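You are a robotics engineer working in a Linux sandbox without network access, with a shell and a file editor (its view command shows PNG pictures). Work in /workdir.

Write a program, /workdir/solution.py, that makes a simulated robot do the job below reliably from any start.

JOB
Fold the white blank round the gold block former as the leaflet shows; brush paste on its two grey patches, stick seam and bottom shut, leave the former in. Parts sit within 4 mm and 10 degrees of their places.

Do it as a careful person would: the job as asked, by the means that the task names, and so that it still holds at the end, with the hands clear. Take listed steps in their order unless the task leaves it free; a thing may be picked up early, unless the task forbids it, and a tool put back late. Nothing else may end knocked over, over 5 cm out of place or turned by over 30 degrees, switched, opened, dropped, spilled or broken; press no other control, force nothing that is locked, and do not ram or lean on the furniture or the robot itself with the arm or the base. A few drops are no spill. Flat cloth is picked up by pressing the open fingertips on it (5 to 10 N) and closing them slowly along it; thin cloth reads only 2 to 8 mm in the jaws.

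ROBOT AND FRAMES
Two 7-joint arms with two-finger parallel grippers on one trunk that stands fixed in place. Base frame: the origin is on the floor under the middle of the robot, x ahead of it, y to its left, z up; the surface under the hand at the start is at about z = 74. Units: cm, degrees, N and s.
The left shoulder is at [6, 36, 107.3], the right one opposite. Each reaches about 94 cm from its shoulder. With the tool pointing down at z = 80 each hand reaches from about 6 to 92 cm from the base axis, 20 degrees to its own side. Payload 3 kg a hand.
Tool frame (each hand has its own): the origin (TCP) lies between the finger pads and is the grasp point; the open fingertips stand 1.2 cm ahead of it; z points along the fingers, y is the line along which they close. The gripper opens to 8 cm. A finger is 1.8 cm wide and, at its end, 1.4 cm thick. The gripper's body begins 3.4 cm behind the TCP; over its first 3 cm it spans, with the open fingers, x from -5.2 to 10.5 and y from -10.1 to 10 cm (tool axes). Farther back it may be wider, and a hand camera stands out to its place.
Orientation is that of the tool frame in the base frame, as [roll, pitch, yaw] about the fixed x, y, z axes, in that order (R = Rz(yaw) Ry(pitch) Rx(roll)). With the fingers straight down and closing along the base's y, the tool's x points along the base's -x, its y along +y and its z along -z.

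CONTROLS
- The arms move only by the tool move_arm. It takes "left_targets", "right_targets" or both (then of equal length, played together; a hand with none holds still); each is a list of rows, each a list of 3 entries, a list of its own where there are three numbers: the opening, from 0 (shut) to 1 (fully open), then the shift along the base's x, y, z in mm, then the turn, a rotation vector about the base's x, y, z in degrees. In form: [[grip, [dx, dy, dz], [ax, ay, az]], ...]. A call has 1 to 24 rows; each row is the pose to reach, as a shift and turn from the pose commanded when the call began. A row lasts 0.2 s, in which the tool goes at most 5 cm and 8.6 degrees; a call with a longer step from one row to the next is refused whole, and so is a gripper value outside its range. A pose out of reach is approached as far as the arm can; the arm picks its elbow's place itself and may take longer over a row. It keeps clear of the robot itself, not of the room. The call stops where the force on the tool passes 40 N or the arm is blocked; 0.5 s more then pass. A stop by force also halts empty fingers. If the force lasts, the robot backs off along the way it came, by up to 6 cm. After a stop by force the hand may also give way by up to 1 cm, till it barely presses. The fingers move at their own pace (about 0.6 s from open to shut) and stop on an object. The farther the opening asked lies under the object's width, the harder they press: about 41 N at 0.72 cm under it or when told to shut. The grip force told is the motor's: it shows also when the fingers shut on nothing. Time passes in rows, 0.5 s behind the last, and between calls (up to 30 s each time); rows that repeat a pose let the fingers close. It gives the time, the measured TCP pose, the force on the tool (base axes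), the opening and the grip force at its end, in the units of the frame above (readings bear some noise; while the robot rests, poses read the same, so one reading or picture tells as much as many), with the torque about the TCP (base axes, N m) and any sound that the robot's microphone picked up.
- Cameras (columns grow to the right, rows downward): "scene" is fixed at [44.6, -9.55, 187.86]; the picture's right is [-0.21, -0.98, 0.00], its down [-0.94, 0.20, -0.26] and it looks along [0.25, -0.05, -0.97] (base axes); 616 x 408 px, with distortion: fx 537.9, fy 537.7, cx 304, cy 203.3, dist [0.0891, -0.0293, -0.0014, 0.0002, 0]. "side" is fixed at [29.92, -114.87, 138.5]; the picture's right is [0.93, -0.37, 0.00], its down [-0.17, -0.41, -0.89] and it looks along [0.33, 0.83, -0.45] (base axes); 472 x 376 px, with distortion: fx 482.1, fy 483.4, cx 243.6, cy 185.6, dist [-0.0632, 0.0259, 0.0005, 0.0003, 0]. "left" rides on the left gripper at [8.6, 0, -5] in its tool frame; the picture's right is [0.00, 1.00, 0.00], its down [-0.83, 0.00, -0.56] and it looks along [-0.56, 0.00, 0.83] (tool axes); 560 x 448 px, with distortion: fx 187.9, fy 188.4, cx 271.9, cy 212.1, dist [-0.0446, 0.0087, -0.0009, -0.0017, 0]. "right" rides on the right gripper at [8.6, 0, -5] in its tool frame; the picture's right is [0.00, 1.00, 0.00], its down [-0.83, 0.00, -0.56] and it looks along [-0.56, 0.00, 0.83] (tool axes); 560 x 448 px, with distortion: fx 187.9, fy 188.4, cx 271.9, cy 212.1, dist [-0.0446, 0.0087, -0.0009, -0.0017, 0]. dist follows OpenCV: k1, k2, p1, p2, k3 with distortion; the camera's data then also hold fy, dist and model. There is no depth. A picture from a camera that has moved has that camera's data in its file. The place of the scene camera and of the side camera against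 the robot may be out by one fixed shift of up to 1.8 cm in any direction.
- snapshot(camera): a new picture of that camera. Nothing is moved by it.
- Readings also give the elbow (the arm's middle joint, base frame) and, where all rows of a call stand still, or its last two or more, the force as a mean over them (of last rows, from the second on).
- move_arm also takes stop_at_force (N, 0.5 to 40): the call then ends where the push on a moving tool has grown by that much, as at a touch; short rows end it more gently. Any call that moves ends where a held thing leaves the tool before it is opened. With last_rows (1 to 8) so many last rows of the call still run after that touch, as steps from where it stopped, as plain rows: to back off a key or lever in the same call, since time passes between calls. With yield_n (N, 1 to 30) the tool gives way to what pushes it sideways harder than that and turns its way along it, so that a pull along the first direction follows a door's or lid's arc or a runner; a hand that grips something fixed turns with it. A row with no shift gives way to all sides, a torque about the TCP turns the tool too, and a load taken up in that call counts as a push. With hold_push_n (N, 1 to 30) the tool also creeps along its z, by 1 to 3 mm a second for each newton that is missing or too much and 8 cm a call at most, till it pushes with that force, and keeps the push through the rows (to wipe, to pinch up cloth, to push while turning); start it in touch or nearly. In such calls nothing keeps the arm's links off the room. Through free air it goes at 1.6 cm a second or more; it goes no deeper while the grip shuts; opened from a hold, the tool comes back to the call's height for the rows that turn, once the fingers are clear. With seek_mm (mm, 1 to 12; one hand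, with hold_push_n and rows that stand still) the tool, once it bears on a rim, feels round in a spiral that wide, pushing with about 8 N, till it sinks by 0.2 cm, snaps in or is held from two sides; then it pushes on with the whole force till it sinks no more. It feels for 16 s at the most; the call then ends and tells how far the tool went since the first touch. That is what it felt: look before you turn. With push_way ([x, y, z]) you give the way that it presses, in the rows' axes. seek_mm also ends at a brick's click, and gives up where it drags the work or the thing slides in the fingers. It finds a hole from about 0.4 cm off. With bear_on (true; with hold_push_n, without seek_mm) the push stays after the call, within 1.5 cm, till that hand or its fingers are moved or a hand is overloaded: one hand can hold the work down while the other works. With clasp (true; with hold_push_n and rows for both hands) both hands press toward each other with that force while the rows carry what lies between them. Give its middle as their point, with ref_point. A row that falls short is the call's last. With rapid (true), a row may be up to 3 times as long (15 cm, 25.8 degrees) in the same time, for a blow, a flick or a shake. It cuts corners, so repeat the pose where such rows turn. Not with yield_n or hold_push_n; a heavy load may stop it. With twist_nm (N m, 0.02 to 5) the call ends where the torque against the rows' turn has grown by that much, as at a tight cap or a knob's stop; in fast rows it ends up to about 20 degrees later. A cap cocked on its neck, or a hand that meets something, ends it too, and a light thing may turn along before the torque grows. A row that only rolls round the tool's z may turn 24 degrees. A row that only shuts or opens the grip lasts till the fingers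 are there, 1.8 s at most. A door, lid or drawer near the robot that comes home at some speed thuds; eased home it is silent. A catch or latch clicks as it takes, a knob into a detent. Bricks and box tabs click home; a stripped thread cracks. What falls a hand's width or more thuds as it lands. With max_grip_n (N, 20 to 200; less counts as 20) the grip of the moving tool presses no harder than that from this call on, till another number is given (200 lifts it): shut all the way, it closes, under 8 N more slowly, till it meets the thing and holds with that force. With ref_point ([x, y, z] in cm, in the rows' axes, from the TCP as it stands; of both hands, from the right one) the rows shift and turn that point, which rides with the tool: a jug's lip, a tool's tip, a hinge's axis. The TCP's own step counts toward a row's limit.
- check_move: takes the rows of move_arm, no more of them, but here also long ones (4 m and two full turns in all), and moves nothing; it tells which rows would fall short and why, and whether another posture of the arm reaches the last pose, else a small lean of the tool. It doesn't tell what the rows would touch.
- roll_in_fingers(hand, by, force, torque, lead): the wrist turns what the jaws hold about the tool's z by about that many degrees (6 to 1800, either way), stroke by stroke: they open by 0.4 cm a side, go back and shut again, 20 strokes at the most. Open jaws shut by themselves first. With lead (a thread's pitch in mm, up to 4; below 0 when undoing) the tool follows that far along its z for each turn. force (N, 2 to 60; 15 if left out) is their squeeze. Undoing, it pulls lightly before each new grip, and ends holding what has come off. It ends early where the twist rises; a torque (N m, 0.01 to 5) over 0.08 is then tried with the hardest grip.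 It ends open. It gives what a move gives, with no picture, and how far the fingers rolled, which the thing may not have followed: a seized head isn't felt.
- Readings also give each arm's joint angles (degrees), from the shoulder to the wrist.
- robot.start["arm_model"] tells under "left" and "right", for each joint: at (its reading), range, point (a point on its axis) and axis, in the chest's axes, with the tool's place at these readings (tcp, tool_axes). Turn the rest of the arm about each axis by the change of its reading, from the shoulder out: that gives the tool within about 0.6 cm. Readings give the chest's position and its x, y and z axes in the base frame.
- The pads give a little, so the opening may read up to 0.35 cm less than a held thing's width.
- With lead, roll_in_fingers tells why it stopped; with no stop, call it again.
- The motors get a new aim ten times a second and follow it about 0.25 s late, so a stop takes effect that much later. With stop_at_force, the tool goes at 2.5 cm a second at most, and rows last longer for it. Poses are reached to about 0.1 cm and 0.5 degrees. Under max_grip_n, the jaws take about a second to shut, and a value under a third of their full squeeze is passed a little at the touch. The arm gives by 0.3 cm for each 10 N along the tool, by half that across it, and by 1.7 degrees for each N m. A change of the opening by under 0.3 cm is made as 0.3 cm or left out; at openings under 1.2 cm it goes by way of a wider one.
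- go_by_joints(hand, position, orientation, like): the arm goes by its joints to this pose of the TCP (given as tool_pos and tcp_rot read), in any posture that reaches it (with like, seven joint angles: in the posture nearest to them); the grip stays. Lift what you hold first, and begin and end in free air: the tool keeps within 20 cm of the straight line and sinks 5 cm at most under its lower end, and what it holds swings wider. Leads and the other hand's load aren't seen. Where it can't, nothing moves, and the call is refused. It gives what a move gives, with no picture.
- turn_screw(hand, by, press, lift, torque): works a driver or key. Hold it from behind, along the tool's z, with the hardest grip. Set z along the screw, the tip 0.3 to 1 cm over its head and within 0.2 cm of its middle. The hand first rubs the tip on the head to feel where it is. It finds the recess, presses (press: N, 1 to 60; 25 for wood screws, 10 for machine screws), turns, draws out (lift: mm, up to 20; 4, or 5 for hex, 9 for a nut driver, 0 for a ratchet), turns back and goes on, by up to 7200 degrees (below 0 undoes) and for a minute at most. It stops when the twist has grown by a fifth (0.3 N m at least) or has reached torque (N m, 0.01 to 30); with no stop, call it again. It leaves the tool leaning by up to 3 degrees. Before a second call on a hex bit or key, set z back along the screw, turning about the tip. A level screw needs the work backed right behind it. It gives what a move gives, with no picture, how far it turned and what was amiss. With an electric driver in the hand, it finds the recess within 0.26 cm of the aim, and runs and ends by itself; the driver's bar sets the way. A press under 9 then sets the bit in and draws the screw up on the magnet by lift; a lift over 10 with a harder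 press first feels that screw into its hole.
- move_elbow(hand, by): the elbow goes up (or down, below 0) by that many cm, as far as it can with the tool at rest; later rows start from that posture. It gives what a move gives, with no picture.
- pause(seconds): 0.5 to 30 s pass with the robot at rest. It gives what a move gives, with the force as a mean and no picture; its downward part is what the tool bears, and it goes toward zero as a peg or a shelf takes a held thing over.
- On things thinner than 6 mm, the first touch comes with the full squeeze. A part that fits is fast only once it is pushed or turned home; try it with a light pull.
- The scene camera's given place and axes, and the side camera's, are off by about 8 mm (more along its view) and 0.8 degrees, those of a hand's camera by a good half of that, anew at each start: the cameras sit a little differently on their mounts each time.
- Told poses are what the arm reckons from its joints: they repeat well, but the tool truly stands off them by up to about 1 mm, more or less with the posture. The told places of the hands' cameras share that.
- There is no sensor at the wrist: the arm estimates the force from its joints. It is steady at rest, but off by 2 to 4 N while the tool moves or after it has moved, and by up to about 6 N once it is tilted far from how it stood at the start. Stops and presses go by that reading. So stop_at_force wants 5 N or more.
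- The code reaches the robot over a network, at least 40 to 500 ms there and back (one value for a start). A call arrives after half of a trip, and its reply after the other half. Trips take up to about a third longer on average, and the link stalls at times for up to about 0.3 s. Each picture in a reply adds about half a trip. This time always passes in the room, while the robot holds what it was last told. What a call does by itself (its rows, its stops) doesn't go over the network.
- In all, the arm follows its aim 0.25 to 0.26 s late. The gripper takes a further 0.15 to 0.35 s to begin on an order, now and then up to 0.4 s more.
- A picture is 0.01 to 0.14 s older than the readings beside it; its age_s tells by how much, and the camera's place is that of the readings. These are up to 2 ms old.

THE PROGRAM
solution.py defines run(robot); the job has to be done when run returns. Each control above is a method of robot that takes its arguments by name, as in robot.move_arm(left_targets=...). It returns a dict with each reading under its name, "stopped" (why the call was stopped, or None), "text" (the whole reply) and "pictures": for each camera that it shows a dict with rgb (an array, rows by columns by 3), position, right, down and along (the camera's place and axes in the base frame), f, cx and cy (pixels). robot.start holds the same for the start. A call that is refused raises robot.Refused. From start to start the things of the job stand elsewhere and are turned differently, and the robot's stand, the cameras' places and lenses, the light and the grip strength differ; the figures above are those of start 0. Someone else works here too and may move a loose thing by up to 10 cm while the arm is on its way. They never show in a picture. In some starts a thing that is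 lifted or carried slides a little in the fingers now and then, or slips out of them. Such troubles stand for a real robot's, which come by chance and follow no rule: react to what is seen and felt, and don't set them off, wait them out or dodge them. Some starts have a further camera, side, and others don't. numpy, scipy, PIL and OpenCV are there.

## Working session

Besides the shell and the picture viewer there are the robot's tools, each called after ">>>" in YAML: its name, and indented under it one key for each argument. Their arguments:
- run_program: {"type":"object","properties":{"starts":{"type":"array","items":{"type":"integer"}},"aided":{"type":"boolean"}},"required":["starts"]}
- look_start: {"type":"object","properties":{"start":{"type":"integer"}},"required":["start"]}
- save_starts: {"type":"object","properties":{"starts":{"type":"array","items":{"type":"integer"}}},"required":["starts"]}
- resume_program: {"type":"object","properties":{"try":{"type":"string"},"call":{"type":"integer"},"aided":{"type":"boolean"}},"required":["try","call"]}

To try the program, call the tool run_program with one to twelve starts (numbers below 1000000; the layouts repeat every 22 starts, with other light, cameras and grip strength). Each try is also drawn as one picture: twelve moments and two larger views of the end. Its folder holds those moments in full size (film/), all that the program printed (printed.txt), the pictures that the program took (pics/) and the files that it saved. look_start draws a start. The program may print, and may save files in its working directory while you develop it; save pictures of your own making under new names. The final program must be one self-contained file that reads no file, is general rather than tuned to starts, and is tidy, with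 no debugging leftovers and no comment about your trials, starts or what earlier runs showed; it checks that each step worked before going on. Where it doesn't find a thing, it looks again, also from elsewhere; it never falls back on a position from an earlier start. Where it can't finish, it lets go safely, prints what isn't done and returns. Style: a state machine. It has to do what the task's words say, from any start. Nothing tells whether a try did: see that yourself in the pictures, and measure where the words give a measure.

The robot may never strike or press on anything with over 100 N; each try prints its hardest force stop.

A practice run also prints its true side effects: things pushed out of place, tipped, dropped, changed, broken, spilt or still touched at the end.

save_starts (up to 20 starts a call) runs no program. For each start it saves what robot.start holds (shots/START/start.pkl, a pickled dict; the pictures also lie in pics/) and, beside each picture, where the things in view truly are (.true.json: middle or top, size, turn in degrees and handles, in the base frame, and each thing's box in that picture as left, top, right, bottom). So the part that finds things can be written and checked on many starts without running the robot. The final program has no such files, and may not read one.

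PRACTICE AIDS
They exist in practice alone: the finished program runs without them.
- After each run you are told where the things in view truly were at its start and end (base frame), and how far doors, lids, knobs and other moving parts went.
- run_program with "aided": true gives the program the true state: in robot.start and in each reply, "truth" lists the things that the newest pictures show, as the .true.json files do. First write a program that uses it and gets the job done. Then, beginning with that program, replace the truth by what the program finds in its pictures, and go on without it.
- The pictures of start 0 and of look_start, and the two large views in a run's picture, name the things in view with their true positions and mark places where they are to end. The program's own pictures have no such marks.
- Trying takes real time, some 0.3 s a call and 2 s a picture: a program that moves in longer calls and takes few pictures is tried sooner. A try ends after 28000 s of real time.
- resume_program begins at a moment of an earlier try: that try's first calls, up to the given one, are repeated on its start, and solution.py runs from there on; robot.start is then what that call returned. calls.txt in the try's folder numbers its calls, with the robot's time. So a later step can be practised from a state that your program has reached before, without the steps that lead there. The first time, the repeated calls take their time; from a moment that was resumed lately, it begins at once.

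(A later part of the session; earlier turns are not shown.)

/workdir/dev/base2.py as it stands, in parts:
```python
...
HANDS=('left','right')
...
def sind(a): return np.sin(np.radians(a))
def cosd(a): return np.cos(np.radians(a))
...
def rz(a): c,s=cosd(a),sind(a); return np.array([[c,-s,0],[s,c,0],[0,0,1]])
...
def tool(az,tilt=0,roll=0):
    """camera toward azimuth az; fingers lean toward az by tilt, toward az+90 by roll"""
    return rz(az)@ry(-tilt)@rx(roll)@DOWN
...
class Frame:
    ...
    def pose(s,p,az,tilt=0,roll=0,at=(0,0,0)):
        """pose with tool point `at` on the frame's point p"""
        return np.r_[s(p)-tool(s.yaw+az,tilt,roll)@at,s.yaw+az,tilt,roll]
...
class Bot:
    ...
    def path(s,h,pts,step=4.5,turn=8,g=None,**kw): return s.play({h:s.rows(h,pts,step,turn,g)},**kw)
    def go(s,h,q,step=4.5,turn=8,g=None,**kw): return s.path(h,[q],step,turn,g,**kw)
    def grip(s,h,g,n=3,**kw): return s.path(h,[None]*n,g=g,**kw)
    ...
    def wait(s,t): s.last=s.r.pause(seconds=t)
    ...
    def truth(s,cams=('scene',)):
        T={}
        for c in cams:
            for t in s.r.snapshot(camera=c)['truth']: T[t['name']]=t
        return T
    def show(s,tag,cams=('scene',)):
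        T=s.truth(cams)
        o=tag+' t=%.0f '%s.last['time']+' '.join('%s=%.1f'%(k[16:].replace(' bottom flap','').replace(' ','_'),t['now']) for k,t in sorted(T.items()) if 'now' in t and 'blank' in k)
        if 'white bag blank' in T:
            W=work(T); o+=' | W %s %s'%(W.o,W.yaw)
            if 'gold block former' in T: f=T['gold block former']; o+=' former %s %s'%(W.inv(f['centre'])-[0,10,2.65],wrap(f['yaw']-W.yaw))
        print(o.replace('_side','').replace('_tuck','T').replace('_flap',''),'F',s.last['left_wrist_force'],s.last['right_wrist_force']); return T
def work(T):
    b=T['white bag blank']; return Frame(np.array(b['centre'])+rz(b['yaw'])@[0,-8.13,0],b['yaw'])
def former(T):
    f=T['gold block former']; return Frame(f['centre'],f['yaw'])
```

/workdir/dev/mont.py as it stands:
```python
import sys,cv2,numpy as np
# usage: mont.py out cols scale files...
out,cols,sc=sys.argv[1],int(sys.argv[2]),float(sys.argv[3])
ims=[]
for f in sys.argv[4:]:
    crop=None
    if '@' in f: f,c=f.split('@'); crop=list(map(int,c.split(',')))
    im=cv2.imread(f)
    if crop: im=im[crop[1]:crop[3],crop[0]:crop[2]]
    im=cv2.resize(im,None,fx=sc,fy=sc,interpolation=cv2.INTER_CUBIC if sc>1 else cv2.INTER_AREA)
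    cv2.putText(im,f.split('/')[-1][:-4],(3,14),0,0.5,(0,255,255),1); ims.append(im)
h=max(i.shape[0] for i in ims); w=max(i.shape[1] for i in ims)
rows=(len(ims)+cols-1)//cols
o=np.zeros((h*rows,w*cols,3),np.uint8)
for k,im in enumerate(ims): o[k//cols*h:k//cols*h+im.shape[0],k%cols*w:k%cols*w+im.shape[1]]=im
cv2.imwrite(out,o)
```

>>> run_program:
  starts: [6]
  aided: true

```text
start 6: the program ran to its end; ended at 90 s after 54 calls; force stops 0; side effects: none; picture: runs/015_start6/film.png
truly, at the start (base frame, cm): white bag blank middle [67.8, -21.5, 74.0], turned -91.0 degrees; gold block former middle [62.0, 8.7, 76.6], turned -32.0 degrees; white bag blank inner bottom flap middle [57.7, -36.7, 76.0], turned to 21.5 degrees (shut 90.0, open 0.0); white bag blank right tuck middle [58.4, -29.0, 74.8], turned to 24.0 degrees (shut 90.0, open 0.0); white bag blank outer bottom flap middle [57.9, -21.3, 74.9], turned to 25.5 degrees (shut 90.0, open 0.0); paste pot brush middle [64.0, -46.7, 80.8], turned -66.0 degrees; white bag blank left tuck middle [58.7, -13.7, 75.2], turned to 24.0 degrees (shut 90.0, open 0.0); white bag blank right side middle [67.7, -29.4, 74.2], turned to 3.6 degrees (shut 90.0, open 0.0); white bag blank front middle [67.5, -37.0, 75.4], turned to 8.1 degrees (shut 90.0, open 0.0); white bag blank seam flap middle [68.5, -10.0, 75.9], turned to 22.0 degrees (shut 90.0, open 0.0); paste pot middle [64.0, -46.7, 77.1], turned -66.0 degrees; white bag blank left side middle [68.1, -13.9, 74.6], turned to 11.0 degrees (shut 90.0, open 0.0); blue banded bundle middle [74.5, 31.2, 75.1], turned -90.0 degrees; press board middle [60.8, 39.2, 74.8], turned -90.0 degrees; wing nut middle [84.6, 28.9, 76.0], turned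 0.0 degrees; red banded bundle middle [74.5, 39.2, 75.1], turned -90.0 degrees
truly, at the end (base frame, cm): white bag blank middle [56.1, 1.9, 74.0], turned -91.0 degrees; gold block former middle [58.4, 2.0, 76.7], turned -90.0 degrees; white bag blank left tuck middle [46.9, 9.6, 75.2], turned to 24.0 degrees (shut 90.0, open 0.0); white bag blank front middle [56.0, -13.6, 75.1], turned to 7.4 degrees (shut 90.0, open 0.0); white bag blank right side middle [56.1, -5.9, 74.2], turned to 2.2 degrees (shut 90.0, open 0.0); white bag blank outer bottom flap middle [46.2, 2.0, 74.8], turned to 23.0 degrees (shut 90.0, open 0.0); white bag blank inner bottom flap middle [46.3, -13.4, 75.7], turned to 21.5 degrees (shut 90.0, open 0.0); white bag blank seam flap middle [56.7, 13.5, 75.8], turned to 22.0 degrees (shut 90.0, open 0.0); white bag blank left side middle [56.3, 9.6, 74.6], turned to 11.0 degrees (shut 90.0, open 0.0); white bag blank right tuck middle [46.8, -5.7, 74.8], turned to 24.0 degrees (shut 90.0, open 0.0); press board middle [60.8, 39.2, 74.8], turned -90.0 degrees; paste pot brush middle [64.0, -46.7, 80.8], turned -66.0 degrees; paste pot middle [64.0, -46.7, 77.1], turned -66.0 degrees; blue banded bundle middle [74.5, 31.2, 75.1], turned -90.0 degrees; leaflet middle [94.5, -19.8, 87.3], turned -103.0 degrees; red banded bundle middle [74.5, 39.2, 75.1], turned -90.0 degrees
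truly, parts that move: white bag blank inner bottom flap turns from 90 (shut) to 0 (open) degrees: 21.5 at the start, 21.5 to 21.5 on the way, 21.5 at the end; white bag blank right tuck turns from 90 (shut) to 0 (open) degrees: 24 at the start, 24 to 24 on the way, 24 at the end; white bag blank outer bottom flap turns from 90 (shut) to 0 (open) degrees: 25.5 at the start, 15.7 to 25.5 on the way, 23 at the end; white bag blank left tuck turns from 90 (shut) to 0 (open) degrees: 24 at the start, 24 to 24 on the way, 24 at the end; white bag blank right side turns from 90 (shut) to 0 (open) degrees: 3.6 at the start, 1.6 to 3.6 on the way, 2.2 at the end; white bag blank front turns from 90 (shut) to 0 (open) degrees: 8.1 at the start, 7.4 to 8.1 on the way, 7.4 at the end; white bag blank seam flap turns from 90 (shut) to 0 (open) degrees: 22 at the start, 22 to 22 on the way, 22 at the end; white bag blank left side turns from 90 (shut) to 0 (open) degrees: 11 at the start, 11 to 11 on the way, 11 at the end
dragged t=19 front=8.1 inner=21.5 left=11.0 leftT=24.0 outer=25.5 right=3.6 rightT=24.0 seam=22.0 | W [47.97  2.   74.  ] -90.0 former [-0.1   0.33  0.05] 0.0 F [1.8, 0.3, 0.0] [-1.5, -0.4, 5.6]
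placed t=30 front=8.1 inner=21.5 left=11.0 leftT=24.0 seam=22.0 | W [47.97  2.04 74.  ] -91.0 former [-0.14  0.43  0.05] 1.0 F [0.6, 0.9, 0.3] [0.4, 1.0, -0.6]
seam pasted t=52 front=7.4 inner=21.5 left=11.0 leftT=24.0 outer=25.5 right=2.0 rightT=24.0 seam=22.0 | W [47.97  2.04 74.  ] -91.0 former [-0.14  0.43  0.05] 1.0 F [2.8, 0.1, -0.8] [1.1, -0.2, -0.1]
touch t=70 front=7.4 inner=21.5 left=11.0 leftT=24.0 outer=16.5 right=2.2 rightT=24.0 seam=22.0 | W [47.97  2.04 74.  ] -91.0 former [-0.14  0.43  0.05] 1.0 F [2.8, 0.7, -1.2] [1.4, -1.7, 0.3]
bottom pasted t=73 front=7.4 inner=21.5 left=11.0 leftT=24.0 outer=23.0 right=2.2 rightT=24.0 seam=22.0 | W [47.97  2.04 74.  ] -91.0 former [-0.14  0.43  0.05] 1.0 F [3.1, -0.5, -1.0] [1.5, -0.7, -0.9]
look t=89 front=7.4 inner=21.5 left=11.0 leftT=24.0 outer=23.0 right=2.2 rightT=24.0 seam=22.0 | W [47.97  2.04 74.  ] -91.0 former [-0.14  0.43  0.05] 1.0 F [2.3, 0.2, -0.9] [-0.3, 1.4, 0.0]
```

```bash
cd /workdir; ls runs/015_start6/pics/*.png; python3 dev/mont.py pics/m.png 3 1.2 $(ls runs/015_start6/pics/*.png | grep -v 000_); tail -5 runs/015_start6/calls.txt | cut -c1-150
```

```text
runs/015_start6/pics/000_left.png
runs/015_start6/pics/000_right.png
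runs/015_start6/pics/000_scene.png
runs/015_start6/pics/000_side.png
runs/015_start6/pics/013_right.png
runs/015_start6/pics/022_scene.png
runs/015_start6/pics/036_left.png
runs/015_start6/pics/050_right.png
runs/015_start6/pics/054_right.png
runs/015_start6/pics/065_left.png
runs/015_start6/pics/066_right.png
runs/015_start6/pics/067_scene.png
50 87.2 s move_arm
51 88.8 s move_arm
52 89.0 s snapshot
53 89.2 s snapshot
54 89.5 s snapshot
```

View /workdir/pics/m.png

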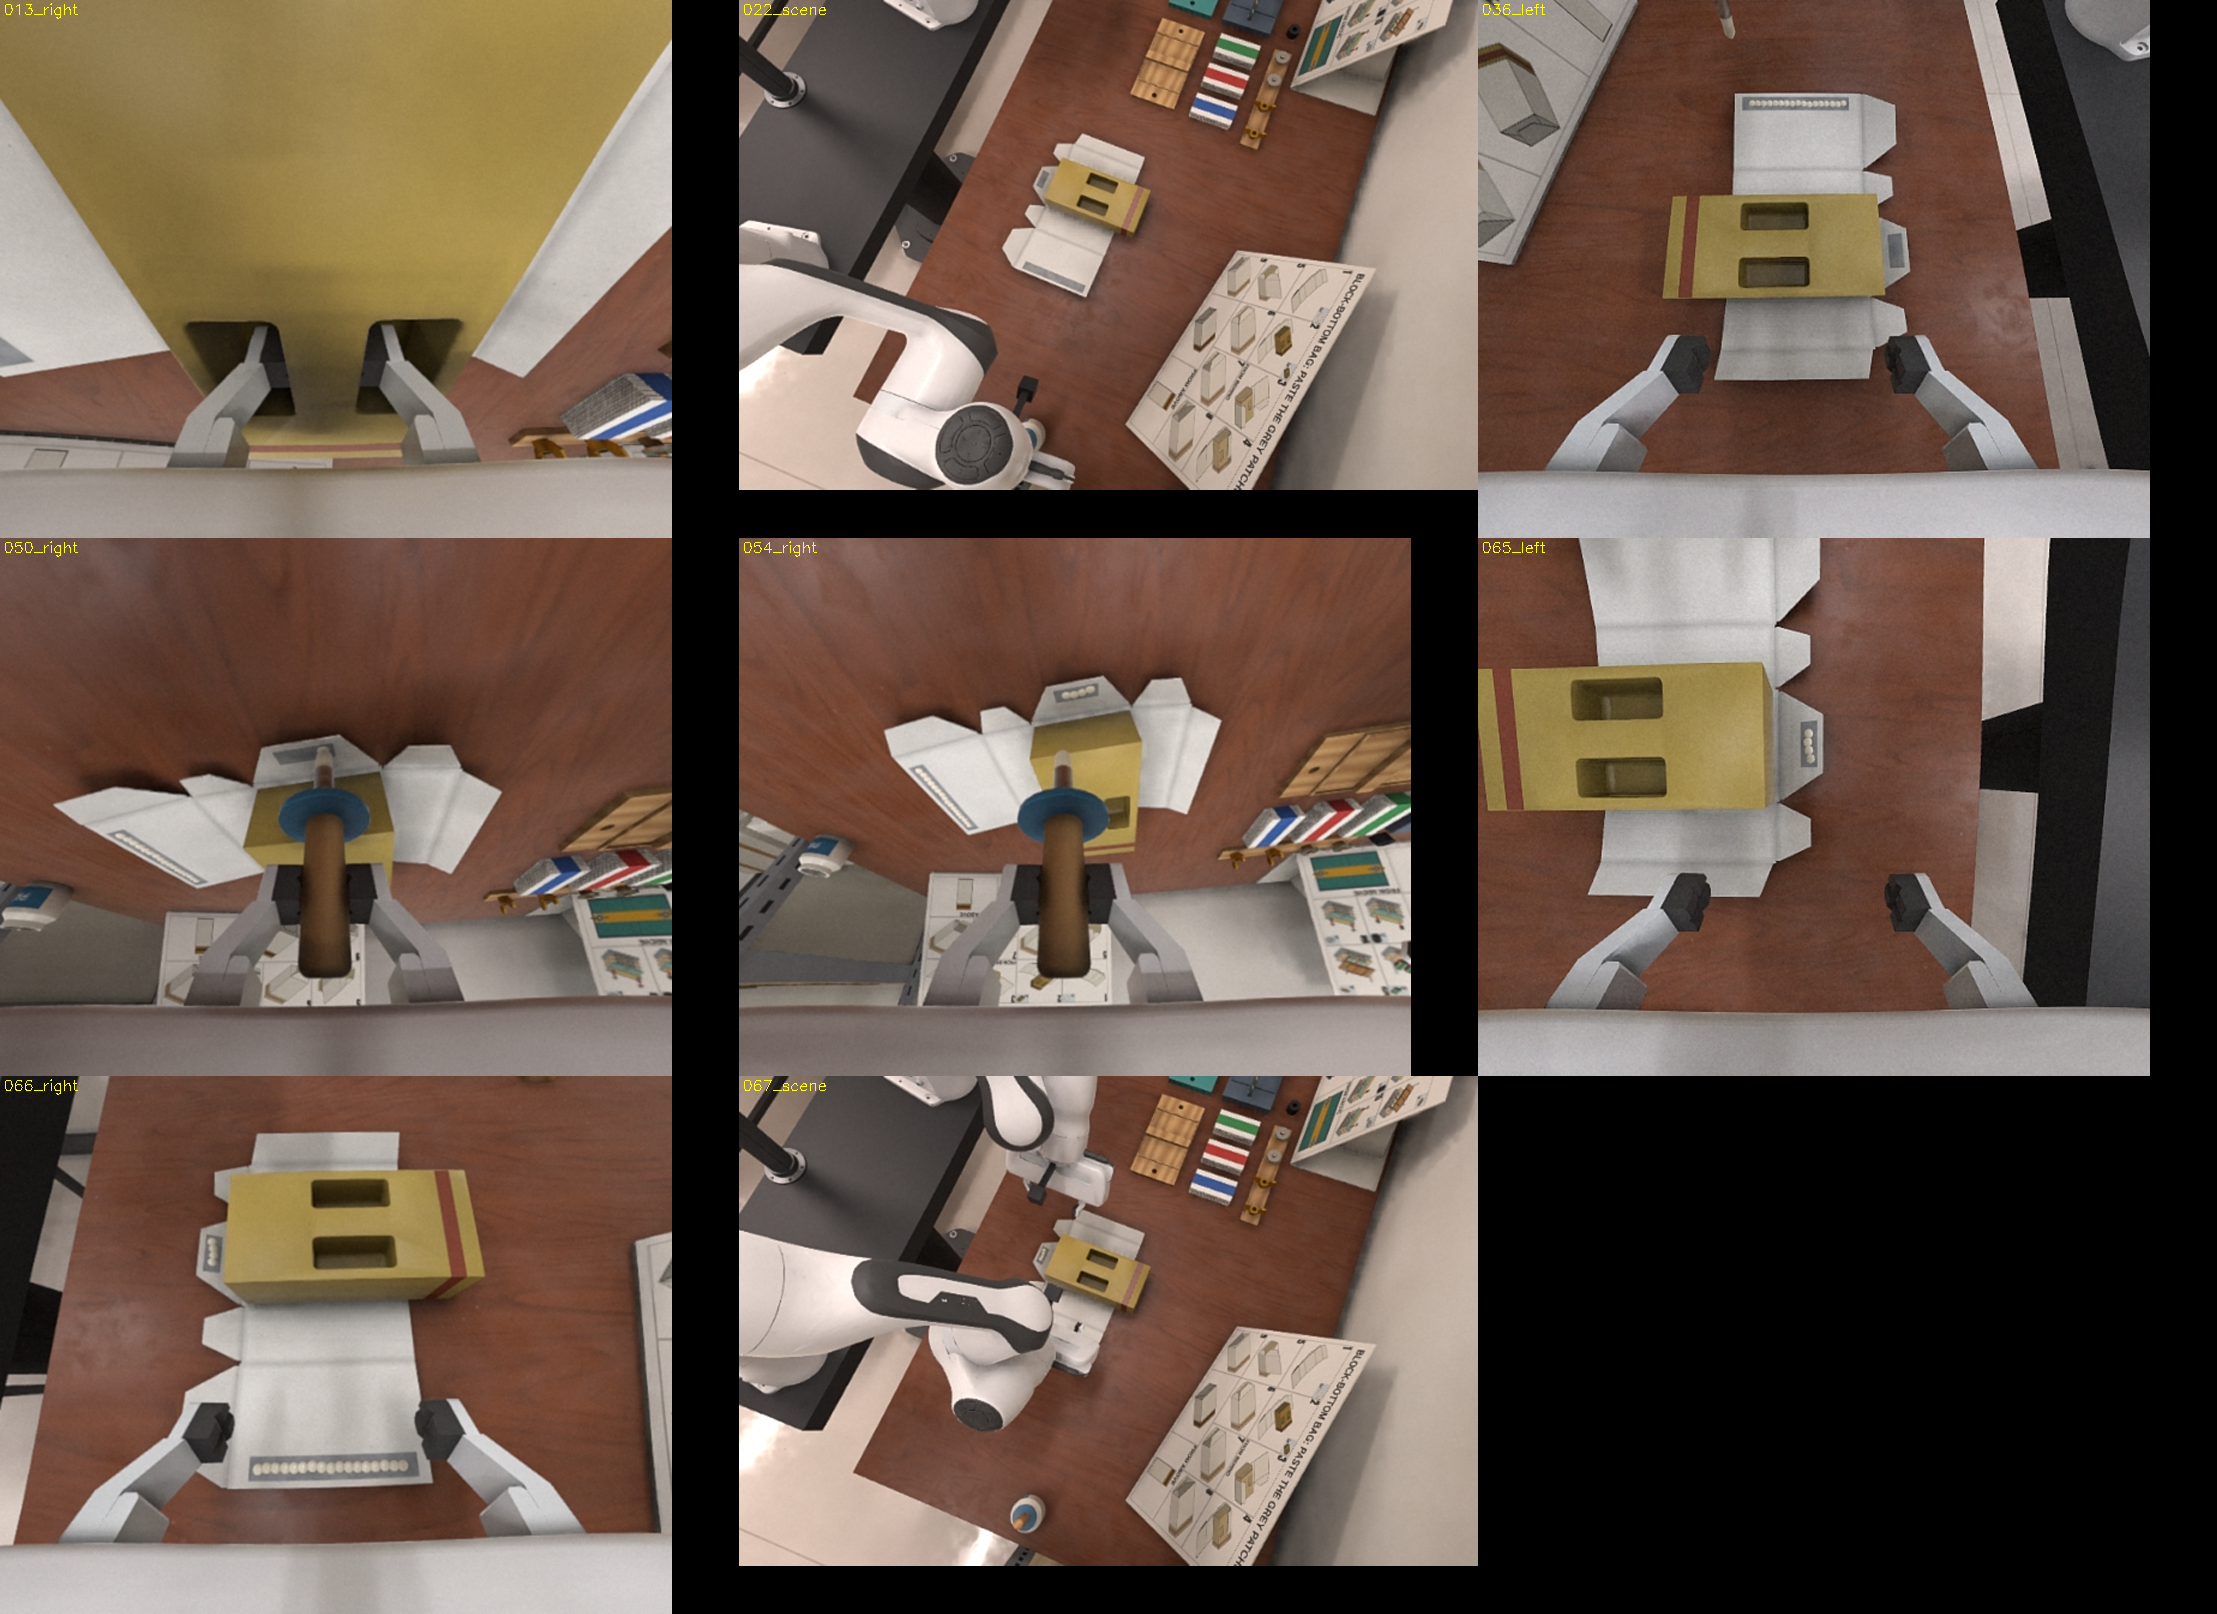

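```bash
cd /workdir; cat >> dev/base2.py <<'E'
U=(0.9,0,1.2); L=(-0.9,0,1.2)
def arc(c,a0,a1,r0,r1,step=5):
    n=int(np.ceil(abs(a1-a0)/step))
    return [(c[0]+r*cosd(a),c[1]+r*sind(a)) for a,r in zip(np.linspace(a0,a1,n+1),np.linspace(r0,r1,n+1))]
E
cat dev/base2.py > solution.py; cat >> solution.py <<'E'
def run(robot):
    b=Bot(robot); W=work(b.truth()); l,r=HANDS
    PL=lambda x,z,t=45,at=U,y=9:W.pose((x,y,z),0,t,at=at)
    PR=lambda x,z,t=45,at=U,y=8:W.pose((x,y,z),180,t,at=at)
    b.go(l,PL(-16,10)); b.go(l,PL(-15,1.6),step=2)
    b.go(r,PR(7,6,y=4),g=0); b.go(r,PR(5.05,3.5,y=4),step=1)
    b.go(l,PL(-12.2,1.6),step=1)
    b.path(l,[PL(*p) for p in arc((-5,0),165,86,7.36,7.36)],step=1)
    b.show('wall',(l,))
    b.path(l,[PL(-3.6,7.2,at=U),PL(-3.9,5.9,at=L),PL(-3.5,5.5,at=L),PL(-3.5,5.25,at=L)],step=.4)
    b.wait(10); b.show('flap',(l,r))
    b.path(l,[PL(-4.5,7,at=L),PL(-8,7.5,at=L),PL(-12,6),PL(-11,3.2)],step=1); b.show('free',(l,))
    b.path(l,[PL(*p,t=t,y=10.5) for p,t in zip(arc((-5,0),140,91,4.9,4.5),np.linspace(45,65,11))],step=1)
    b.show('held',(l,r))
    b.go(r,PR(9,8,y=5.5)); b.go(r,PR(23,8,y=5.5)); b.go(r,PR(22.5,1.5,y=5.5),step=2); b.go(r,PR(19.8,1.5,y=5.5),step=.7)
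    P=lambda pts,**k:[PR(*p,y=5.5,**k) for p in pts]
    b.path(r,P(arc((5,0),5.8,30,14.85,14.5,3)),step=1); b.show('30',(l,r))
    b.path(r,P(arc((5,0),30,55,14.5,13.2,4)),step=1.2); b.show('55',(l,r))
    b.path(r,P(arc((5,0),55,110,13.2,12.9,4)),step=1.2); b.show('110',(l,r))
    b.path(r,P(arc((5,5.7),135,160,6.3,7.4,4),at=L),step=1); b.show('e20',(l,r))
    b.path(r,P(arc((5,5.7),160,172,7.4,8,3),at=L),step=1); b.show('e8',(l,r))
    b.path(r,P(arc((5,5.7),172,182,8,8.3,2),at=L),step=1); b.show('e0',(l,r))
E
```

```text
(no output)
```

>>> resume_program:
  try: "015_start6"
  call: 54
  aided: true

```text
start 6: the program ran to its end; ended at 146 s after 39 calls; force stops 0; side effects: bag blank left is still touched; bag blank front is still touched; picture: runs/016_start6/film.png
truly, at the start (base frame, cm): white bag blank middle [67.8, -21.5, 74.0], turned -91.0 degrees; gold block former middle [62.0, 8.7, 76.6], turned -32.0 degrees; white bag blank inner bottom flap middle [57.7, -36.7, 76.0], turned to 21.5 degrees (shut 90.0, open 0.0); white bag blank right tuck middle [58.4, -29.0, 74.8], turned to 24.0 degrees (shut 90.0, open 0.0); white bag blank outer bottom flap middle [57.9, -21.3, 74.9], turned to 25.5 degrees (shut 90.0, open 0.0); paste pot brush middle [64.0, -46.7, 80.8], turned -66.0 degrees; white bag blank left tuck middle [58.7, -13.7, 75.2], turned to 24.0 degrees (shut 90.0, open 0.0); white bag blank right side middle [67.7, -29.4, 74.2], turned to 3.6 degrees (shut 90.0, open 0.0); white bag blank front middle [67.5, -37.0, 75.4], turned to 8.1 degrees (shut 90.0, open 0.0); white bag blank seam flap middle [68.5, -10.0, 75.9], turned to 22.0 degrees (shut 90.0, open 0.0); paste pot middle [64.0, -46.7, 77.1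], turned -66.0 degrees; white bag blank left side middle [68.1, -13.9, 74.6], turned to 11.0 degrees (shut 90.0, open 0.0); blue banded bundle middle [74.5, 31.2, 75.1], turned -90.0 degrees; press board middle [60.8, 39.2, 74.8], turned -90.0 degrees; wing nut middle [84.6, 28.9, 76.0], turned 0.0 degrees; red banded bundle middle [74.5, 39.2, 75.1], turned -90.0 degrees
truly, at the end (base frame, cm): white bag blank middle [56.1, 1.6, 74.0], turned -92.0 degrees; gold block former middle [58.4, 1.6, 76.7], turned -92.0 degrees; white bag blank left side middle [56.4, 6.8, 76.8], turned to 86.6 degrees (shut 90.0, open 0.0); white bag blank seam flap middle [56.7, 5.6, 79.5], turned to 93.9 degrees (shut 90.0, open 0.0); white bag blank front middle [56.2, 1.7, 79.7], turned to 89.0 degrees (shut 90.0, open 0.0); white bag blank inner bottom flap middle [46.5, 2.0, 79.0], turned to 21.5 degrees (shut 90.0, open 0.0); white bag blank left tuck middle [47.0, 6.5, 76.8], turned to 24.0 degrees (shut 90.0, open 0.0); white bag blank right side middle [56.1, -3.3, 76.9], turned to 91.3 degrees (shut 90.0, open 0.0); white bag blank outer bottom flap middle [46.2, 1.9, 74.8], turned to 23.0 degrees (shut 90.0, open 0.0); white bag blank right tuck middle [46.8, -2.4, 76.8], turned to 24.0 degrees (shut 90.0, open 0.0); blue banded bundle middle [74.5, 31.2, 75.1], turned -90.0 degrees; press board middle [60.8, 39.2, 74.8], turned -90.0 degrees; wing nut middle [84.6, 28.9, 76.0], turned 0.0 degrees; red banded bundle middle [74.5, 39.2, 75.1], turned -90.0 degrees; wing nut middle [84.6, 35.9, 76.0], turned 0.0 degrees; parts rail middle [84.6, 38.7, 75.2], turned -90.0 degrees
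truly, parts that move: white bag blank inner bottom flap turns from 90 (shut) to 0 (open) degrees: 21.5 at the start, 21.5 to 21.5 on the way, 21.5 at the end; white bag blank right tuck turns from 90 (shut) to 0 (open) degrees: 24 at the start, 24 to 24 on the way, 24 at the end; white bag blank outer bottom flap turns from 90 (shut) to 0 (open) degrees: 25.5 at the start, 15.7 to 25.5 on the way, 23 at the end; white bag blank left tuck turns from 90 (shut) to 0 (open) degrees: 24 at the start, 24 to 24 on the way, 24 at the end; white bag blank right side turns from 90 (shut) to 0 (open) degrees: 3.6 at the start, 1.6 to 91.3 on the way, 91.3 at the end; white bag blank front turns from 90 (shut) to 0 (open) degrees: 8.1 at the start, 7.4 to 89 on the way, 89 at the end; white bag blank seam flap turns from 90 (shut) to 0 (open) degrees: 22 at the start, 22 to 93.9 on the way, 93.9 at the end; white bag blank left side turns from 90 (shut) to 0 (open) degrees: 11 at the start, 11 to 90 on the way, 86.6 at the end
wall t=101 front=7.4 inner=21.5 left=87.3 leftT=24.0 outer=23.0 right=2.2 rightT=24.0 seam=29.1 | W [47.97  2.04 74.  ] -91.0 former [-0.14  0.33  0.05] 1.0 F [2.3, 2.3, -0.5] [0.2, 0.5, -0.6]
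flap t=114 front=7.5 inner=21.5 left=89.9 leftT=24.0 outer=23.0 right=2.6 rightT=24.0 seam=92.0 | W [47.97  1.74 74.  ] -91.0 former [-0.04  0.43  0.05] 0.0 F [2.4, 0.9, 7.2] [0.0, -1.6, -1.2]
free t=118 front=7.5 inner=21.5 left=50.6 leftT=24.0 outer=23.0 right=2.6 rightT=24.0 seam=53.5 | W [47.97  1.88 74.  ] -92.0 former [-0.08  0.43  0.05] 0.0 F [3.2, 0.9, -2.2] [0.0, 1.0, -1.1]
held t=122 front=7.5 inner=21.5 left=86.5 leftT=24.0 outer=23.0 right=2.6 rightT=24.0 seam=53.5 | W [47.97  1.88 74.  ] -92.0 former [-0.08  0.43  0.05] 0.0 F [4.4, 1.1, -1.7] [0.1, 0.8, -1.9]
30 t=131 front=20.2 inner=21.5 left=86.6 leftT=24.0 outer=23.0 right=18.3 rightT=24.0 seam=53.5 | W [47.97  1.88 74.  ] -92.0 former [-0.08  0.43  0.05] 0.0 F [3.8, 1.7, -1.8] [0.5, 1.0, -1.8]
55 t=134 front=22.3 inner=21.5 left=86.7 leftT=24.0 outer=23.0 right=43.0 rightT=24.0 seam=53.5 | W [47.97  1.88 74.  ] -92.0 former [-0.08  0.43  0.05] 0.0 F [4.5, 1.3, -1.9] [0.6, 0.3, -1.0]
110 t=138 front=34.1 inner=21.5 left=86.6 leftT=24.0 outer=23.0 right=91.2 rightT=24.0 seam=53.5 | W [47.97  1.88 74.  ] -92.0 former [-0.08  0.43  0.05] 0.0 F [4.2, 1.7, -1.3] [0.4, -1.0, -0.6]
e20 t=141 front=69.3 inner=21.5 left=86.6 leftT=24.0 outer=23.0 right=91.1 rightT=24.0 seam=53.5 | W [47.97  1.88 74.  ] -92.0 former [-0.08  0.43  0.05] 0.0 F [4.3, 2.4, -1.4] [0.0, 0.3, 0.3]
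e8 t=143 front=81.0 inner=21.5 left=86.6 leftT=24.0 outer=23.0 right=91.3 rightT=24.0 seam=70.4 | W [47.97  1.88 74.  ] -92.0 former [-0.08  0.43  0.05] 0.0 F [4.6, 2.5, -1.3] [0.7, -0.1, -0.1]
e0 t=145 front=89.0 inner=21.5 left=86.6 leftT=24.0 outer=23.0 right=91.3 rightT=24.0 seam=93.9 | W [47.97  1.88 74.  ] -92.0 former [-0.08  0.43  0.05] 0.0 F [4.8, 2.3, -1.5] [0.8, -0.6, 6.4]
```

```bash
cd /workdir; tail -3 runs/016_start6/calls.txt; cat dev/base2.py > solution.py; cat >> solution.py <<'E'
def run(robot):
    b=Bot(robot); W=work(b.truth()); l,r=HANDS
    PL=lambda x,z,t=45,at=U,y=9:W.pose((x,y,z),0,t,at=at)
    PR=lambda x,z,t=45,at=U,y=8:W.pose((x,y,z),180,t,at=at)
    b.g[r]=0
    b.wait(2)
    b.go(l,PL(-14,7,60),step=1); b.show('left off',(l,r))
    b.go(r,PR(-3.3,6.3,at=L,y=5.5),step=.5); b.show('lift .6',(l,r))
    b.go(r,PR(-3.3,7.5,at=L,y=5.5),step=.5); b.show('lift 1.8',(l,r))
    b.go(r,PR(0,13,at=L,y=5.5),step=1); b.show('lift',(l,r))
    b.wait(10); b.show('10',(l,r))
E
```

```text
91 145.1 s move_arm
92 145.2 s snapshot
93 145.4 s snapshot
```

>>> resume_program:
  try: "016_start6"
  call: 93
  aided: true

```text
start 6: the program ran to its end; ended at 169 s after 17 calls; force stops 0; side effects: none; picture: runs/017_start6/film.png
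truly, at the start (base frame, cm): white bag blank middle [67.8, -21.5, 74.0], turned -91.0 degrees; gold block former middle [62.0, 8.7, 76.6], turned -32.0 degrees; white bag blank inner bottom flap middle [57.7, -36.7, 76.0], turned to 21.5 degrees (shut 90.0, open 0.0); white bag blank right tuck middle [58.4, -29.0, 74.8], turned to 24.0 degrees (shut 90.0, open 0.0); white bag blank outer bottom flap middle [57.9, -21.3, 74.9], turned to 25.5 degrees (shut 90.0, open 0.0); paste pot brush middle [64.0, -46.7, 80.8], turned -66.0 degrees; white bag blank left tuck middle [58.7, -13.7, 75.2], turned to 24.0 degrees (shut 90.0, open 0.0); white bag blank right side middle [67.7, -29.4, 74.2], turned to 3.6 degrees (shut 90.0, open 0.0); white bag blank front middle [67.5, -37.0, 75.4], turned to 8.1 degrees (shut 90.0, open 0.0); white bag blank seam flap middle [68.5, -10.0, 75.9], turned to 22.0 degrees (shut 90.0, open 0.0); paste pot middle [64.0, -46.7, 77.1], turned -66.0 degrees; white bag blank left side middle [68.1, -13.9, 74.6], turned to 11.0 degrees (shut 90.0, open 0.0); blue banded bundle middle [74.5, 31.2, 75.1], turned -90.0 degrees; press board middle [60.8, 39.2, 74.8], turned -90.0 degrees; wing nut middle [84.6, 28.9, 76.0], turned 0.0 degrees; red banded bundle middle [74.5, 39.2, 75.1], turned -90.0 degrees
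truly, at the end (base frame, cm): white bag blank middle [56.1, 1.6, 74.0], turned -92.0 degrees; gold block former middle [58.4, 1.6, 76.7], turned -92.0 degrees; white bag blank front middle [56.2, 1.6, 79.7], turned to 89.7 degrees (shut 90.0, open 0.0); white bag blank seam flap middle [56.7, 5.5, 79.5], turned to 93.2 degrees (shut 90.0, open 0.0); white bag blank left side middle [56.4, 6.8, 76.8], turned to 87.3 degrees (shut 90.0, open 0.0); white bag blank inner bottom flap middle [46.5, 2.0, 79.0], turned to 21.5 degrees (shut 90.0, open 0.0); white bag blank right side middle [56.1, -3.3, 76.9], turned to 90.6 degrees (shut 90.0, open 0.0); white bag blank right tuck middle [46.8, -2.5, 76.8], turned to 24.0 degrees (shut 90.0, open 0.0); white bag blank left tuck middle [47.0, 6.4, 76.8], turned to 24.0 degrees (shut 90.0, open 0.0); white bag blank outer bottom flap middle [46.2, 1.9, 74.8], turned to 23.0 degrees (shut 90.0, open 0.0); blue banded bundle middle [74.5, 31.2, 75.1], turned -90.0 degrees; press board middle [60.8, 39.2, 74.8], turned -90.0 degrees; red banded bundle middle [74.5, 39.2, 75.1], turned -90.0 degrees; wing nut middle [84.6, 28.9, 76.0], turned 0.0 degrees; wing nut middle [84.6, 35.9, 76.0], turned 0.0 degrees; green banded bundle middle [74.5, 47.2, 75.1], turned -90.0 degrees
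truly, parts that move: white bag blank inner bottom flap turns from 90 (shut) to 0 (open) degrees: 21.5 at the start, 21.5 to 21.5 on the way, 21.5 at the end; white bag blank right tuck turns from 90 (shut) to 0 (open) degrees: 24 at the start, 24 to 24 on the way, 24 at the end; white bag blank outer bottom flap turns from 90 (shut) to 0 (open) degrees: 25.5 at the start, 23 to 25.5 on the way, 23 at the end; white bag blank left tuck turns from 90 (shut) to 0 (open) degrees: 24 at the start, 24 to 24 on the way, 24 at the end; white bag blank right side turns from 90 (shut) to 0 (open) degrees: 3.6 at the start, 2.2 to 91.4 on the way, 90.6 at the end; white bag blank front turns from 90 (shut) to 0 (open) degrees: 8.1 at the start, 7.4 to 89.7 on the way, 89.7 at the end; white bag blank seam flap turns from 90 (shut) to 0 (open) degrees: 22 at the start, 22 to 94 on the way, 93.2 at the end; white bag blank left side turns from 90 (shut) to 0 (open) degrees: 11 at the start, 11 to 90 on the way, 87.3 at the end
left off t=151 front=88.9 inner=21.5 left=86.5 leftT=24.0 outer=23.0 right=91.4 rightT=24.0 seam=94.0 | W [47.97  1.88 74.  ] -92.0 former [-0.08  0.43  0.05] 0.0 F [4.4, 2.3, -0.7] [1.1, -0.7, 5.8]
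lift .6 t=153 front=89.7 inner=21.5 left=87.3 leftT=24.0 outer=23.0 right=90.6 rightT=24.0 seam=93.2 | W [47.97  1.88 74.  ] -92.0 former [-0.08  0.43  0.05] 0.0 F [4.4, 2.2, -0.6] [0.9, -0.3, -1.2]
lift 1.8 t=154 front=89.7 inner=21.5 left=87.3 leftT=24.0 outer=23.0 right=90.6 rightT=24.0 seam=93.2 | W [47.97  1.88 74.  ] -92.0 former [-0.08  0.43  0.05] 0.0 F [4.5, 2.2, -0.7] [0.9, -0.7, -1.9]
lift t=157 front=89.7 inner=21.5 left=87.3 leftT=24.0 outer=23.0 right=90.6 rightT=24.0 seam=93.2 | W [47.97  1.88 74.  ] -92.0 former [-0.08  0.43  0.05] 0.0 F [4.5, 2.1, -0.8] [0.5, 1.4, -0.7]
10 t=168 front=89.7 inner=21.5 left=87.3 leftT=24.0 outer=23.0 right=90.6 rightT=24.0 seam=93.2 | W [47.97  1.88 74.  ] -92.0 former [-0.08  0.43  0.05] 0.0 F [4.4, 2.2, -0.7] [0.4, 1.4, -0.9]
```

```bash
cd /workdir; tail -1 runs/017_start6/calls.txt; cat dev/base2.py > solution.py; cat >> solution.py <<'E'
def run(robot):
    b=Bot(robot); W=work(b.truth()); l,r=HANDS
    def P(h,x,y,z,t=45,at=U,edge=False):
        s=1 if h==l else -1
        return W.pose((x,y,z),0 if h==l else 180,t,at=np.array(at)+[0,-1.4*s*edge,0])
    b.grip(l,0)
    for h,o,s in ((l,r,-1),(r,l,1)):
        b.go(h,P(h,14*s,6,12)); b.go(h,P(h,10*s,-1.8,8,55,edge=1))
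        b.go(o,P(o,-3*s,12,9,at=L)); b.go(o,P(o,-3*s,12,5.4,at=L),step=.7)
        b.go(h,P(h,6*s,-1.8,3.4,55,edge=1),step=1.5)
        b.path(h,[P(h,s*(5-2.3*sind(a)),.26-2.3*cosd(a),3.4,55,edge=1) for a in np.linspace(20,92,9)],step=.5)
        b.wait(10); b.show('tuck',(h,))
        b.path(h,[P(h,3.5*s,-1.5,3.4,55,edge=1),P(h,7*s,-2,3.4,55,edge=1),P(h,12*s,-2,10,edge=1)],step=1); b.show('free',(h,))
        if h==l: b.go(o,P(o,8,12,10))
    h=r
    b.go(h,P(h,0,-2.5,8,at=L,edge=1))
    for a0,a1 in ((5,35),(35,50),(50,65),(65,91)):
        b.path(h,[P(h,0,.13-2.5*cosd(a),5.66-2.5*sind(a),at=L,edge=1) for a in np.linspace(a0,a1,5)],step=.5); b.show('inner',(h,))
    b.wait(10)
    b.path(h,[P(h,0,-2.5,4.5,at=L,edge=1),P(h,0,-4,7,at=L,edge=1)],step=1); b.show('free',(h,))
E
python3 - <<'E'
import sys; sys.path.insert(0,'dev')
from base2 import *
print(tool(0,45)@[0,1,0], tool(180,45)@[0,1,0])
E
```

```text
110 168.5 s snapshot
[ 0. -1.  0.] [0. 1. 0.]
```

>>> resume_program:
  try: "017_start6"
  call: 110
  aided: true

```text
start 6: the program crashed; ended at 169 s after 1 calls; force stops 0; side effects: none; picture: runs/018_start6/film.png
truly, at the start (base frame, cm): white bag blank middle [67.8, -21.5, 74.0], turned -91.0 degrees; gold block former middle [62.0, 8.7, 76.6], turned -32.0 degrees; white bag blank inner bottom flap middle [57.7, -36.7, 76.0], turned to 21.5 degrees (shut 90.0, open 0.0); white bag blank right tuck middle [58.4, -29.0, 74.8], turned to 24.0 degrees (shut 90.0, open 0.0); white bag blank outer bottom flap middle [57.9, -21.3, 74.9], turned to 25.5 degrees (shut 90.0, open 0.0); paste pot brush middle [64.0, -46.7, 80.8], turned -66.0 degrees; white bag blank left tuck middle [58.7, -13.7, 75.2], turned to 24.0 degrees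 (shut 90.0, open 0.0); white bag blank right side middle [67.7, -29.4, 74.2], turned to 3.6 degrees (shut 90.0, open 0.0); white bag blank front middle [67.5, -37.0, 75.4], turned to 8.1 degrees (shut 90.0, open 0.0); white bag blank seam flap middle [68.5, -10.0, 75.9], turned to 22.0 degrees (shut 90.0, open 0.0); paste pot middle [64.0, -46.7, 77.1], turned -66.0 degrees; white bag blank left side middle [68.1, -13.9, 74.6], turned to 11.0 degrees (shut 90.0, open 0.0); blue banded bundle middle [74.5, 31.2, 75.1], turned -90.0 degrees; press board middle [60.8, 39.2, 74.8], turned -90.0 degrees; wing nut middle [84.6, 28.9, 76.0], turned 0.0 degrees; red banded bundle middle [74.5, 39.2, 75.1], turned -90.0 degrees
truly, at the end (base frame, cm): gold block former middle [58.4, 1.6, 76.7], turned -92.0 degrees; white bag blank front middle [56.2, 1.6, 79.7], turned to 89.7 degrees (shut 90.0, open 0.0); white bag blank seam flap middle [56.7, 5.5, 79.5], turned to 93.2 degrees (shut 90.0, open 0.0); white bag blank left side middle [56.4, 6.8, 76.8], turned to 87.3 degrees (shut 90.0, open 0.0); white bag blank inner bottom flap middle [46.5, 2.0, 79.0], turned to 21.5 degrees (shut 90.0, open 0.0); white bag blank right side middle [56.1, -3.3, 76.9], turned to 90.6 degrees (shut 90.0, open 0.0); white bag blank right tuck middle [46.8, -2.5, 76.8], turned to 24.0 degrees (shut 90.0, open 0.0); white bag blank left tuck middle [47.0, 6.4, 76.8], turned to 24.0 degrees (shut 90.0, open 0.0); white bag blank outer bottom flap middle [46.2, 1.9, 74.8], turned to 23.0 degrees (shut 90.0, open 0.0); blue banded bundle middle [74.5, 31.2, 75.1], turned -90.0 degrees; press board middle [60.8, 39.2, 74.8], turned -90.0 degrees; red banded bundle middle [74.5, 39.2, 75.1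], turned -90.0 degrees; wing nut middle [84.6, 28.9, 76.0], turned 0.0 degrees; wing nut middle [84.6, 35.9, 76.0], turned 0.0 degrees; green banded bundle middle [74.5, 47.2, 75.1], turned -90.0 degrees; parts rail middle [84.6, 38.7, 75.2], turned -90.0 degrees
truly, parts that move: white bag blank inner bottom flap turns from 90 (shut) to 0 (open) degrees: 21.5 at the start, 21.5 to 21.5 on the way, 21.5 at the end; white bag blank right tuck turns from 90 (shut) to 0 (open) degrees: 24 at the start, 24 to 24 on the way, 24 at the end; white bag blank outer bottom flap turns from 90 (shut) to 0 (open) degrees: 25.5 at the start, 23 to 25.5 on the way, 23 at the end; white bag blank left tuck turns from 90 (shut) to 0 (open) degrees: 24 at the start, 24 to 24 on the way, 24 at the end; white bag blank right side turns from 90 (shut) to 0 (open) degrees: 3.6 at the start, 3.6 to 91.4 on the way, 90.6 at the end; white bag blank front turns from 90 (shut) to 0 (open) degrees: 8.1 at the start, 8.1 to 89.7 on the way, 89.7 at the end; white bag blank seam flap turns from 90 (shut) to 0 (open) degrees: 22 at the start, 22 to 94 on the way, 93.2 at the end; white bag blank left side turns from 90 (shut) to 0 (open) degrees: 11 at the start, 11 to 87.3 on the way, 87.3 at the end
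Traceback (most recent call last):
  File "solution.py", line 94, in run
    b=Bot(robot); W=work(b.truth()); l,r=HANDS
                    ~~~~^^^^^^^^^^^
  File "solution.py", line 86, in work
    b=T['white bag blank']; return Frame(np.array(b['centre'])+rz(b['yaw'])@[0,-8.13,0],b['yaw'])
      ~^^^^^^^^^^^^^^^^^^^
KeyError: 'white bag blank'
```

```bash
cd /workdir; sed -i "s/W=work(b.truth()); l,r=HANDS/W=work(b.truth(HANDS)); l,r=HANDS/" solution.py
```

```text
(no output)
```

>>> resume_program:
  try: "017_start6"
  call: 110
  aided: true

```text
start 6: the program crashed; ended at 169 s after 2 calls; force stops 0; side effects: none; picture: runs/019_start6/film.png
truly, at the start (base frame, cm): white bag blank middle [67.8, -21.5, 74.0], turned -91.0 degrees; gold block former middle [62.0, 8.7, 76.6], turned -32.0 degrees; white bag blank inner bottom flap middle [57.7, -36.7, 76.0], turned to 21.5 degrees (shut 90.0, open 0.0); white bag blank right tuck middle [58.4, -29.0, 74.8], turned to 24.0 degrees (shut 90.0, open 0.0); white bag blank outer bottom flap middle [57.9, -21.3, 74.9], turned to 25.5 degrees (shut 90.0, open 0.0); paste pot brush middle [64.0, -46.7, 80.8], turned -66.0 degrees; white bag blank left tuck middle [58.7, -13.7, 75.2], turned to 24.0 degrees (shut 90.0, open 0.0); white bag blank right side middle [67.7, -29.4, 74.2], turned to 3.6 degrees (shut 90.0, open 0.0); white bag blank front middle [67.5, -37.0, 75.4], turned to 8.1 degrees (shut 90.0, open 0.0); white bag blank seam flap middle [68.5, -10.0, 75.9], turned to 22.0 degrees (shut 90.0, open 0.0); paste pot middle [64.0, -46.7, 77.1], turned -66.0 degrees; white bag blank left side middle [68.1, -13.9, 74.6], turned to 11.0 degrees (shut 90.0, open 0.0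); blue banded bundle middle [74.5, 31.2, 75.1], turned -90.0 degrees; press board middle [60.8, 39.2, 74.8], turned -90.0 degrees; wing nut middle [84.6, 28.9, 76.0], turned 0.0 degrees; red banded bundle middle [74.5, 39.2, 75.1], turned -90.0 degrees
truly, at the end (base frame, cm): gold block former middle [58.4, 1.6, 76.7], turned -92.0 degrees; white bag blank front middle [56.2, 1.6, 79.7], turned to 89.7 degrees (shut 90.0, open 0.0); white bag blank seam flap middle [56.7, 5.5, 79.5], turned to 93.2 degrees (shut 90.0, open 0.0); white bag blank left side middle [56.4, 6.8, 76.8], turned to 87.3 degrees (shut 90.0, open 0.0); white bag blank inner bottom flap middle [46.5, 2.0, 79.0], turned to 21.5 degrees (shut 90.0, open 0.0); white bag blank right side middle [56.1, -3.3, 76.9], turned to 90.6 degrees (shut 90.0, open 0.0); white bag blank right tuck middle [46.8, -2.5, 76.8], turned to 24.0 degrees (shut 90.0, open 0.0); white bag blank left tuck middle [47.0, 6.4, 76.8], turned to 24.0 degrees (shut 90.0, open 0.0); white bag blank outer bottom flap middle [46.2, 1.9, 74.8], turned to 23.0 degrees (shut 90.0, open 0.0); blue banded bundle middle [74.5, 31.2, 75.1], turned -90.0 degrees; press board middle [60.8, 39.2, 74.8], turned -90.0 degrees; red banded bundle middle [74.5, 39.2, 75.1], turned -90.0 degrees; wing nut middle [84.6, 28.9, 76.0], turned 0.0 degrees; wing nut middle [84.6, 35.9, 76.0], turned 0.0 degrees; green banded bundle middle [74.5, 47.2, 75.1], turned -90.0 degrees; parts rail middle [84.6, 38.7, 75.2], turned -90.0 degrees
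truly, parts that move: white bag blank inner bottom flap turns from 90 (shut) to 0 (open) degrees: 21.5 at the start, 21.5 to 21.5 on the way, 21.5 at the end; white bag blank right tuck turns from 90 (shut) to 0 (open) degrees: 24 at the start, 24 to 24 on the way, 24 at the end; white bag blank outer bottom flap turns from 90 (shut) to 0 (open) degrees: 25.5 at the start, 23 to 25.5 on the way, 23 at the end; white bag blank left tuck turns from 90 (shut) to 0 (open) degrees: 24 at the start, 24 to 24 on the way, 24 at the end; white bag blank right side turns from 90 (shut) to 0 (open) degrees: 3.6 at the start, 3.6 to 90.6 on the way, 90.6 at the end; white bag blank front turns from 90 (shut) to 0 (open) degrees: 8.1 at the start, 8.1 to 89.7 on the way, 89.7 at the end; white bag blank seam flap turns from 90 (shut) to 0 (open) degrees: 22 at the start, 22 to 93.2 on the way, 93.2 at the end; white bag blank left side turns from 90 (shut) to 0 (open) degrees: 11 at the start, 11 to 87.3 on the way, 87.3 at the end
Traceback (most recent call last):
  File "solution.py", line 94, in run
    b=Bot(robot); W=work(b.truth(HANDS)); l,r=HANDS
                    ~~~~^^^^^^^^^^^^^^^^
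  File "solution.py", line 86, in work
    b=T['white bag blank']; return Frame(np.array(b['centre'])+rz(b['yaw'])@[0,-8.13,0],b['yaw'])
      ~^^^^^^^^^^^^^^^^^^^
KeyError: 'white bag blank'
```

```bash
cd /workdir; python3 - <<'E'
import re
for f in ('dev/base2.py','solution.py'):
    s=open(f).read()
    s=s.replace("""def work(T):
    b=T""","""def work(T):
    if 'white bag blank' not in T:
        a=T['gold block former']['yaw']; c=T['white bag blank front']['centre']; return Frame(np.array([c[0],c[1],74])+rz(a)@[0,-8.23,0],a)
    b=T""").replace("if 'white bag blank' in T:\n            W=work","if 'white bag blank' in T or ('gold block former' in T and 'white bag blank front' in T):\n            W=work")
    open(f,'w').write(s)
E
```

```text
(no output)
```

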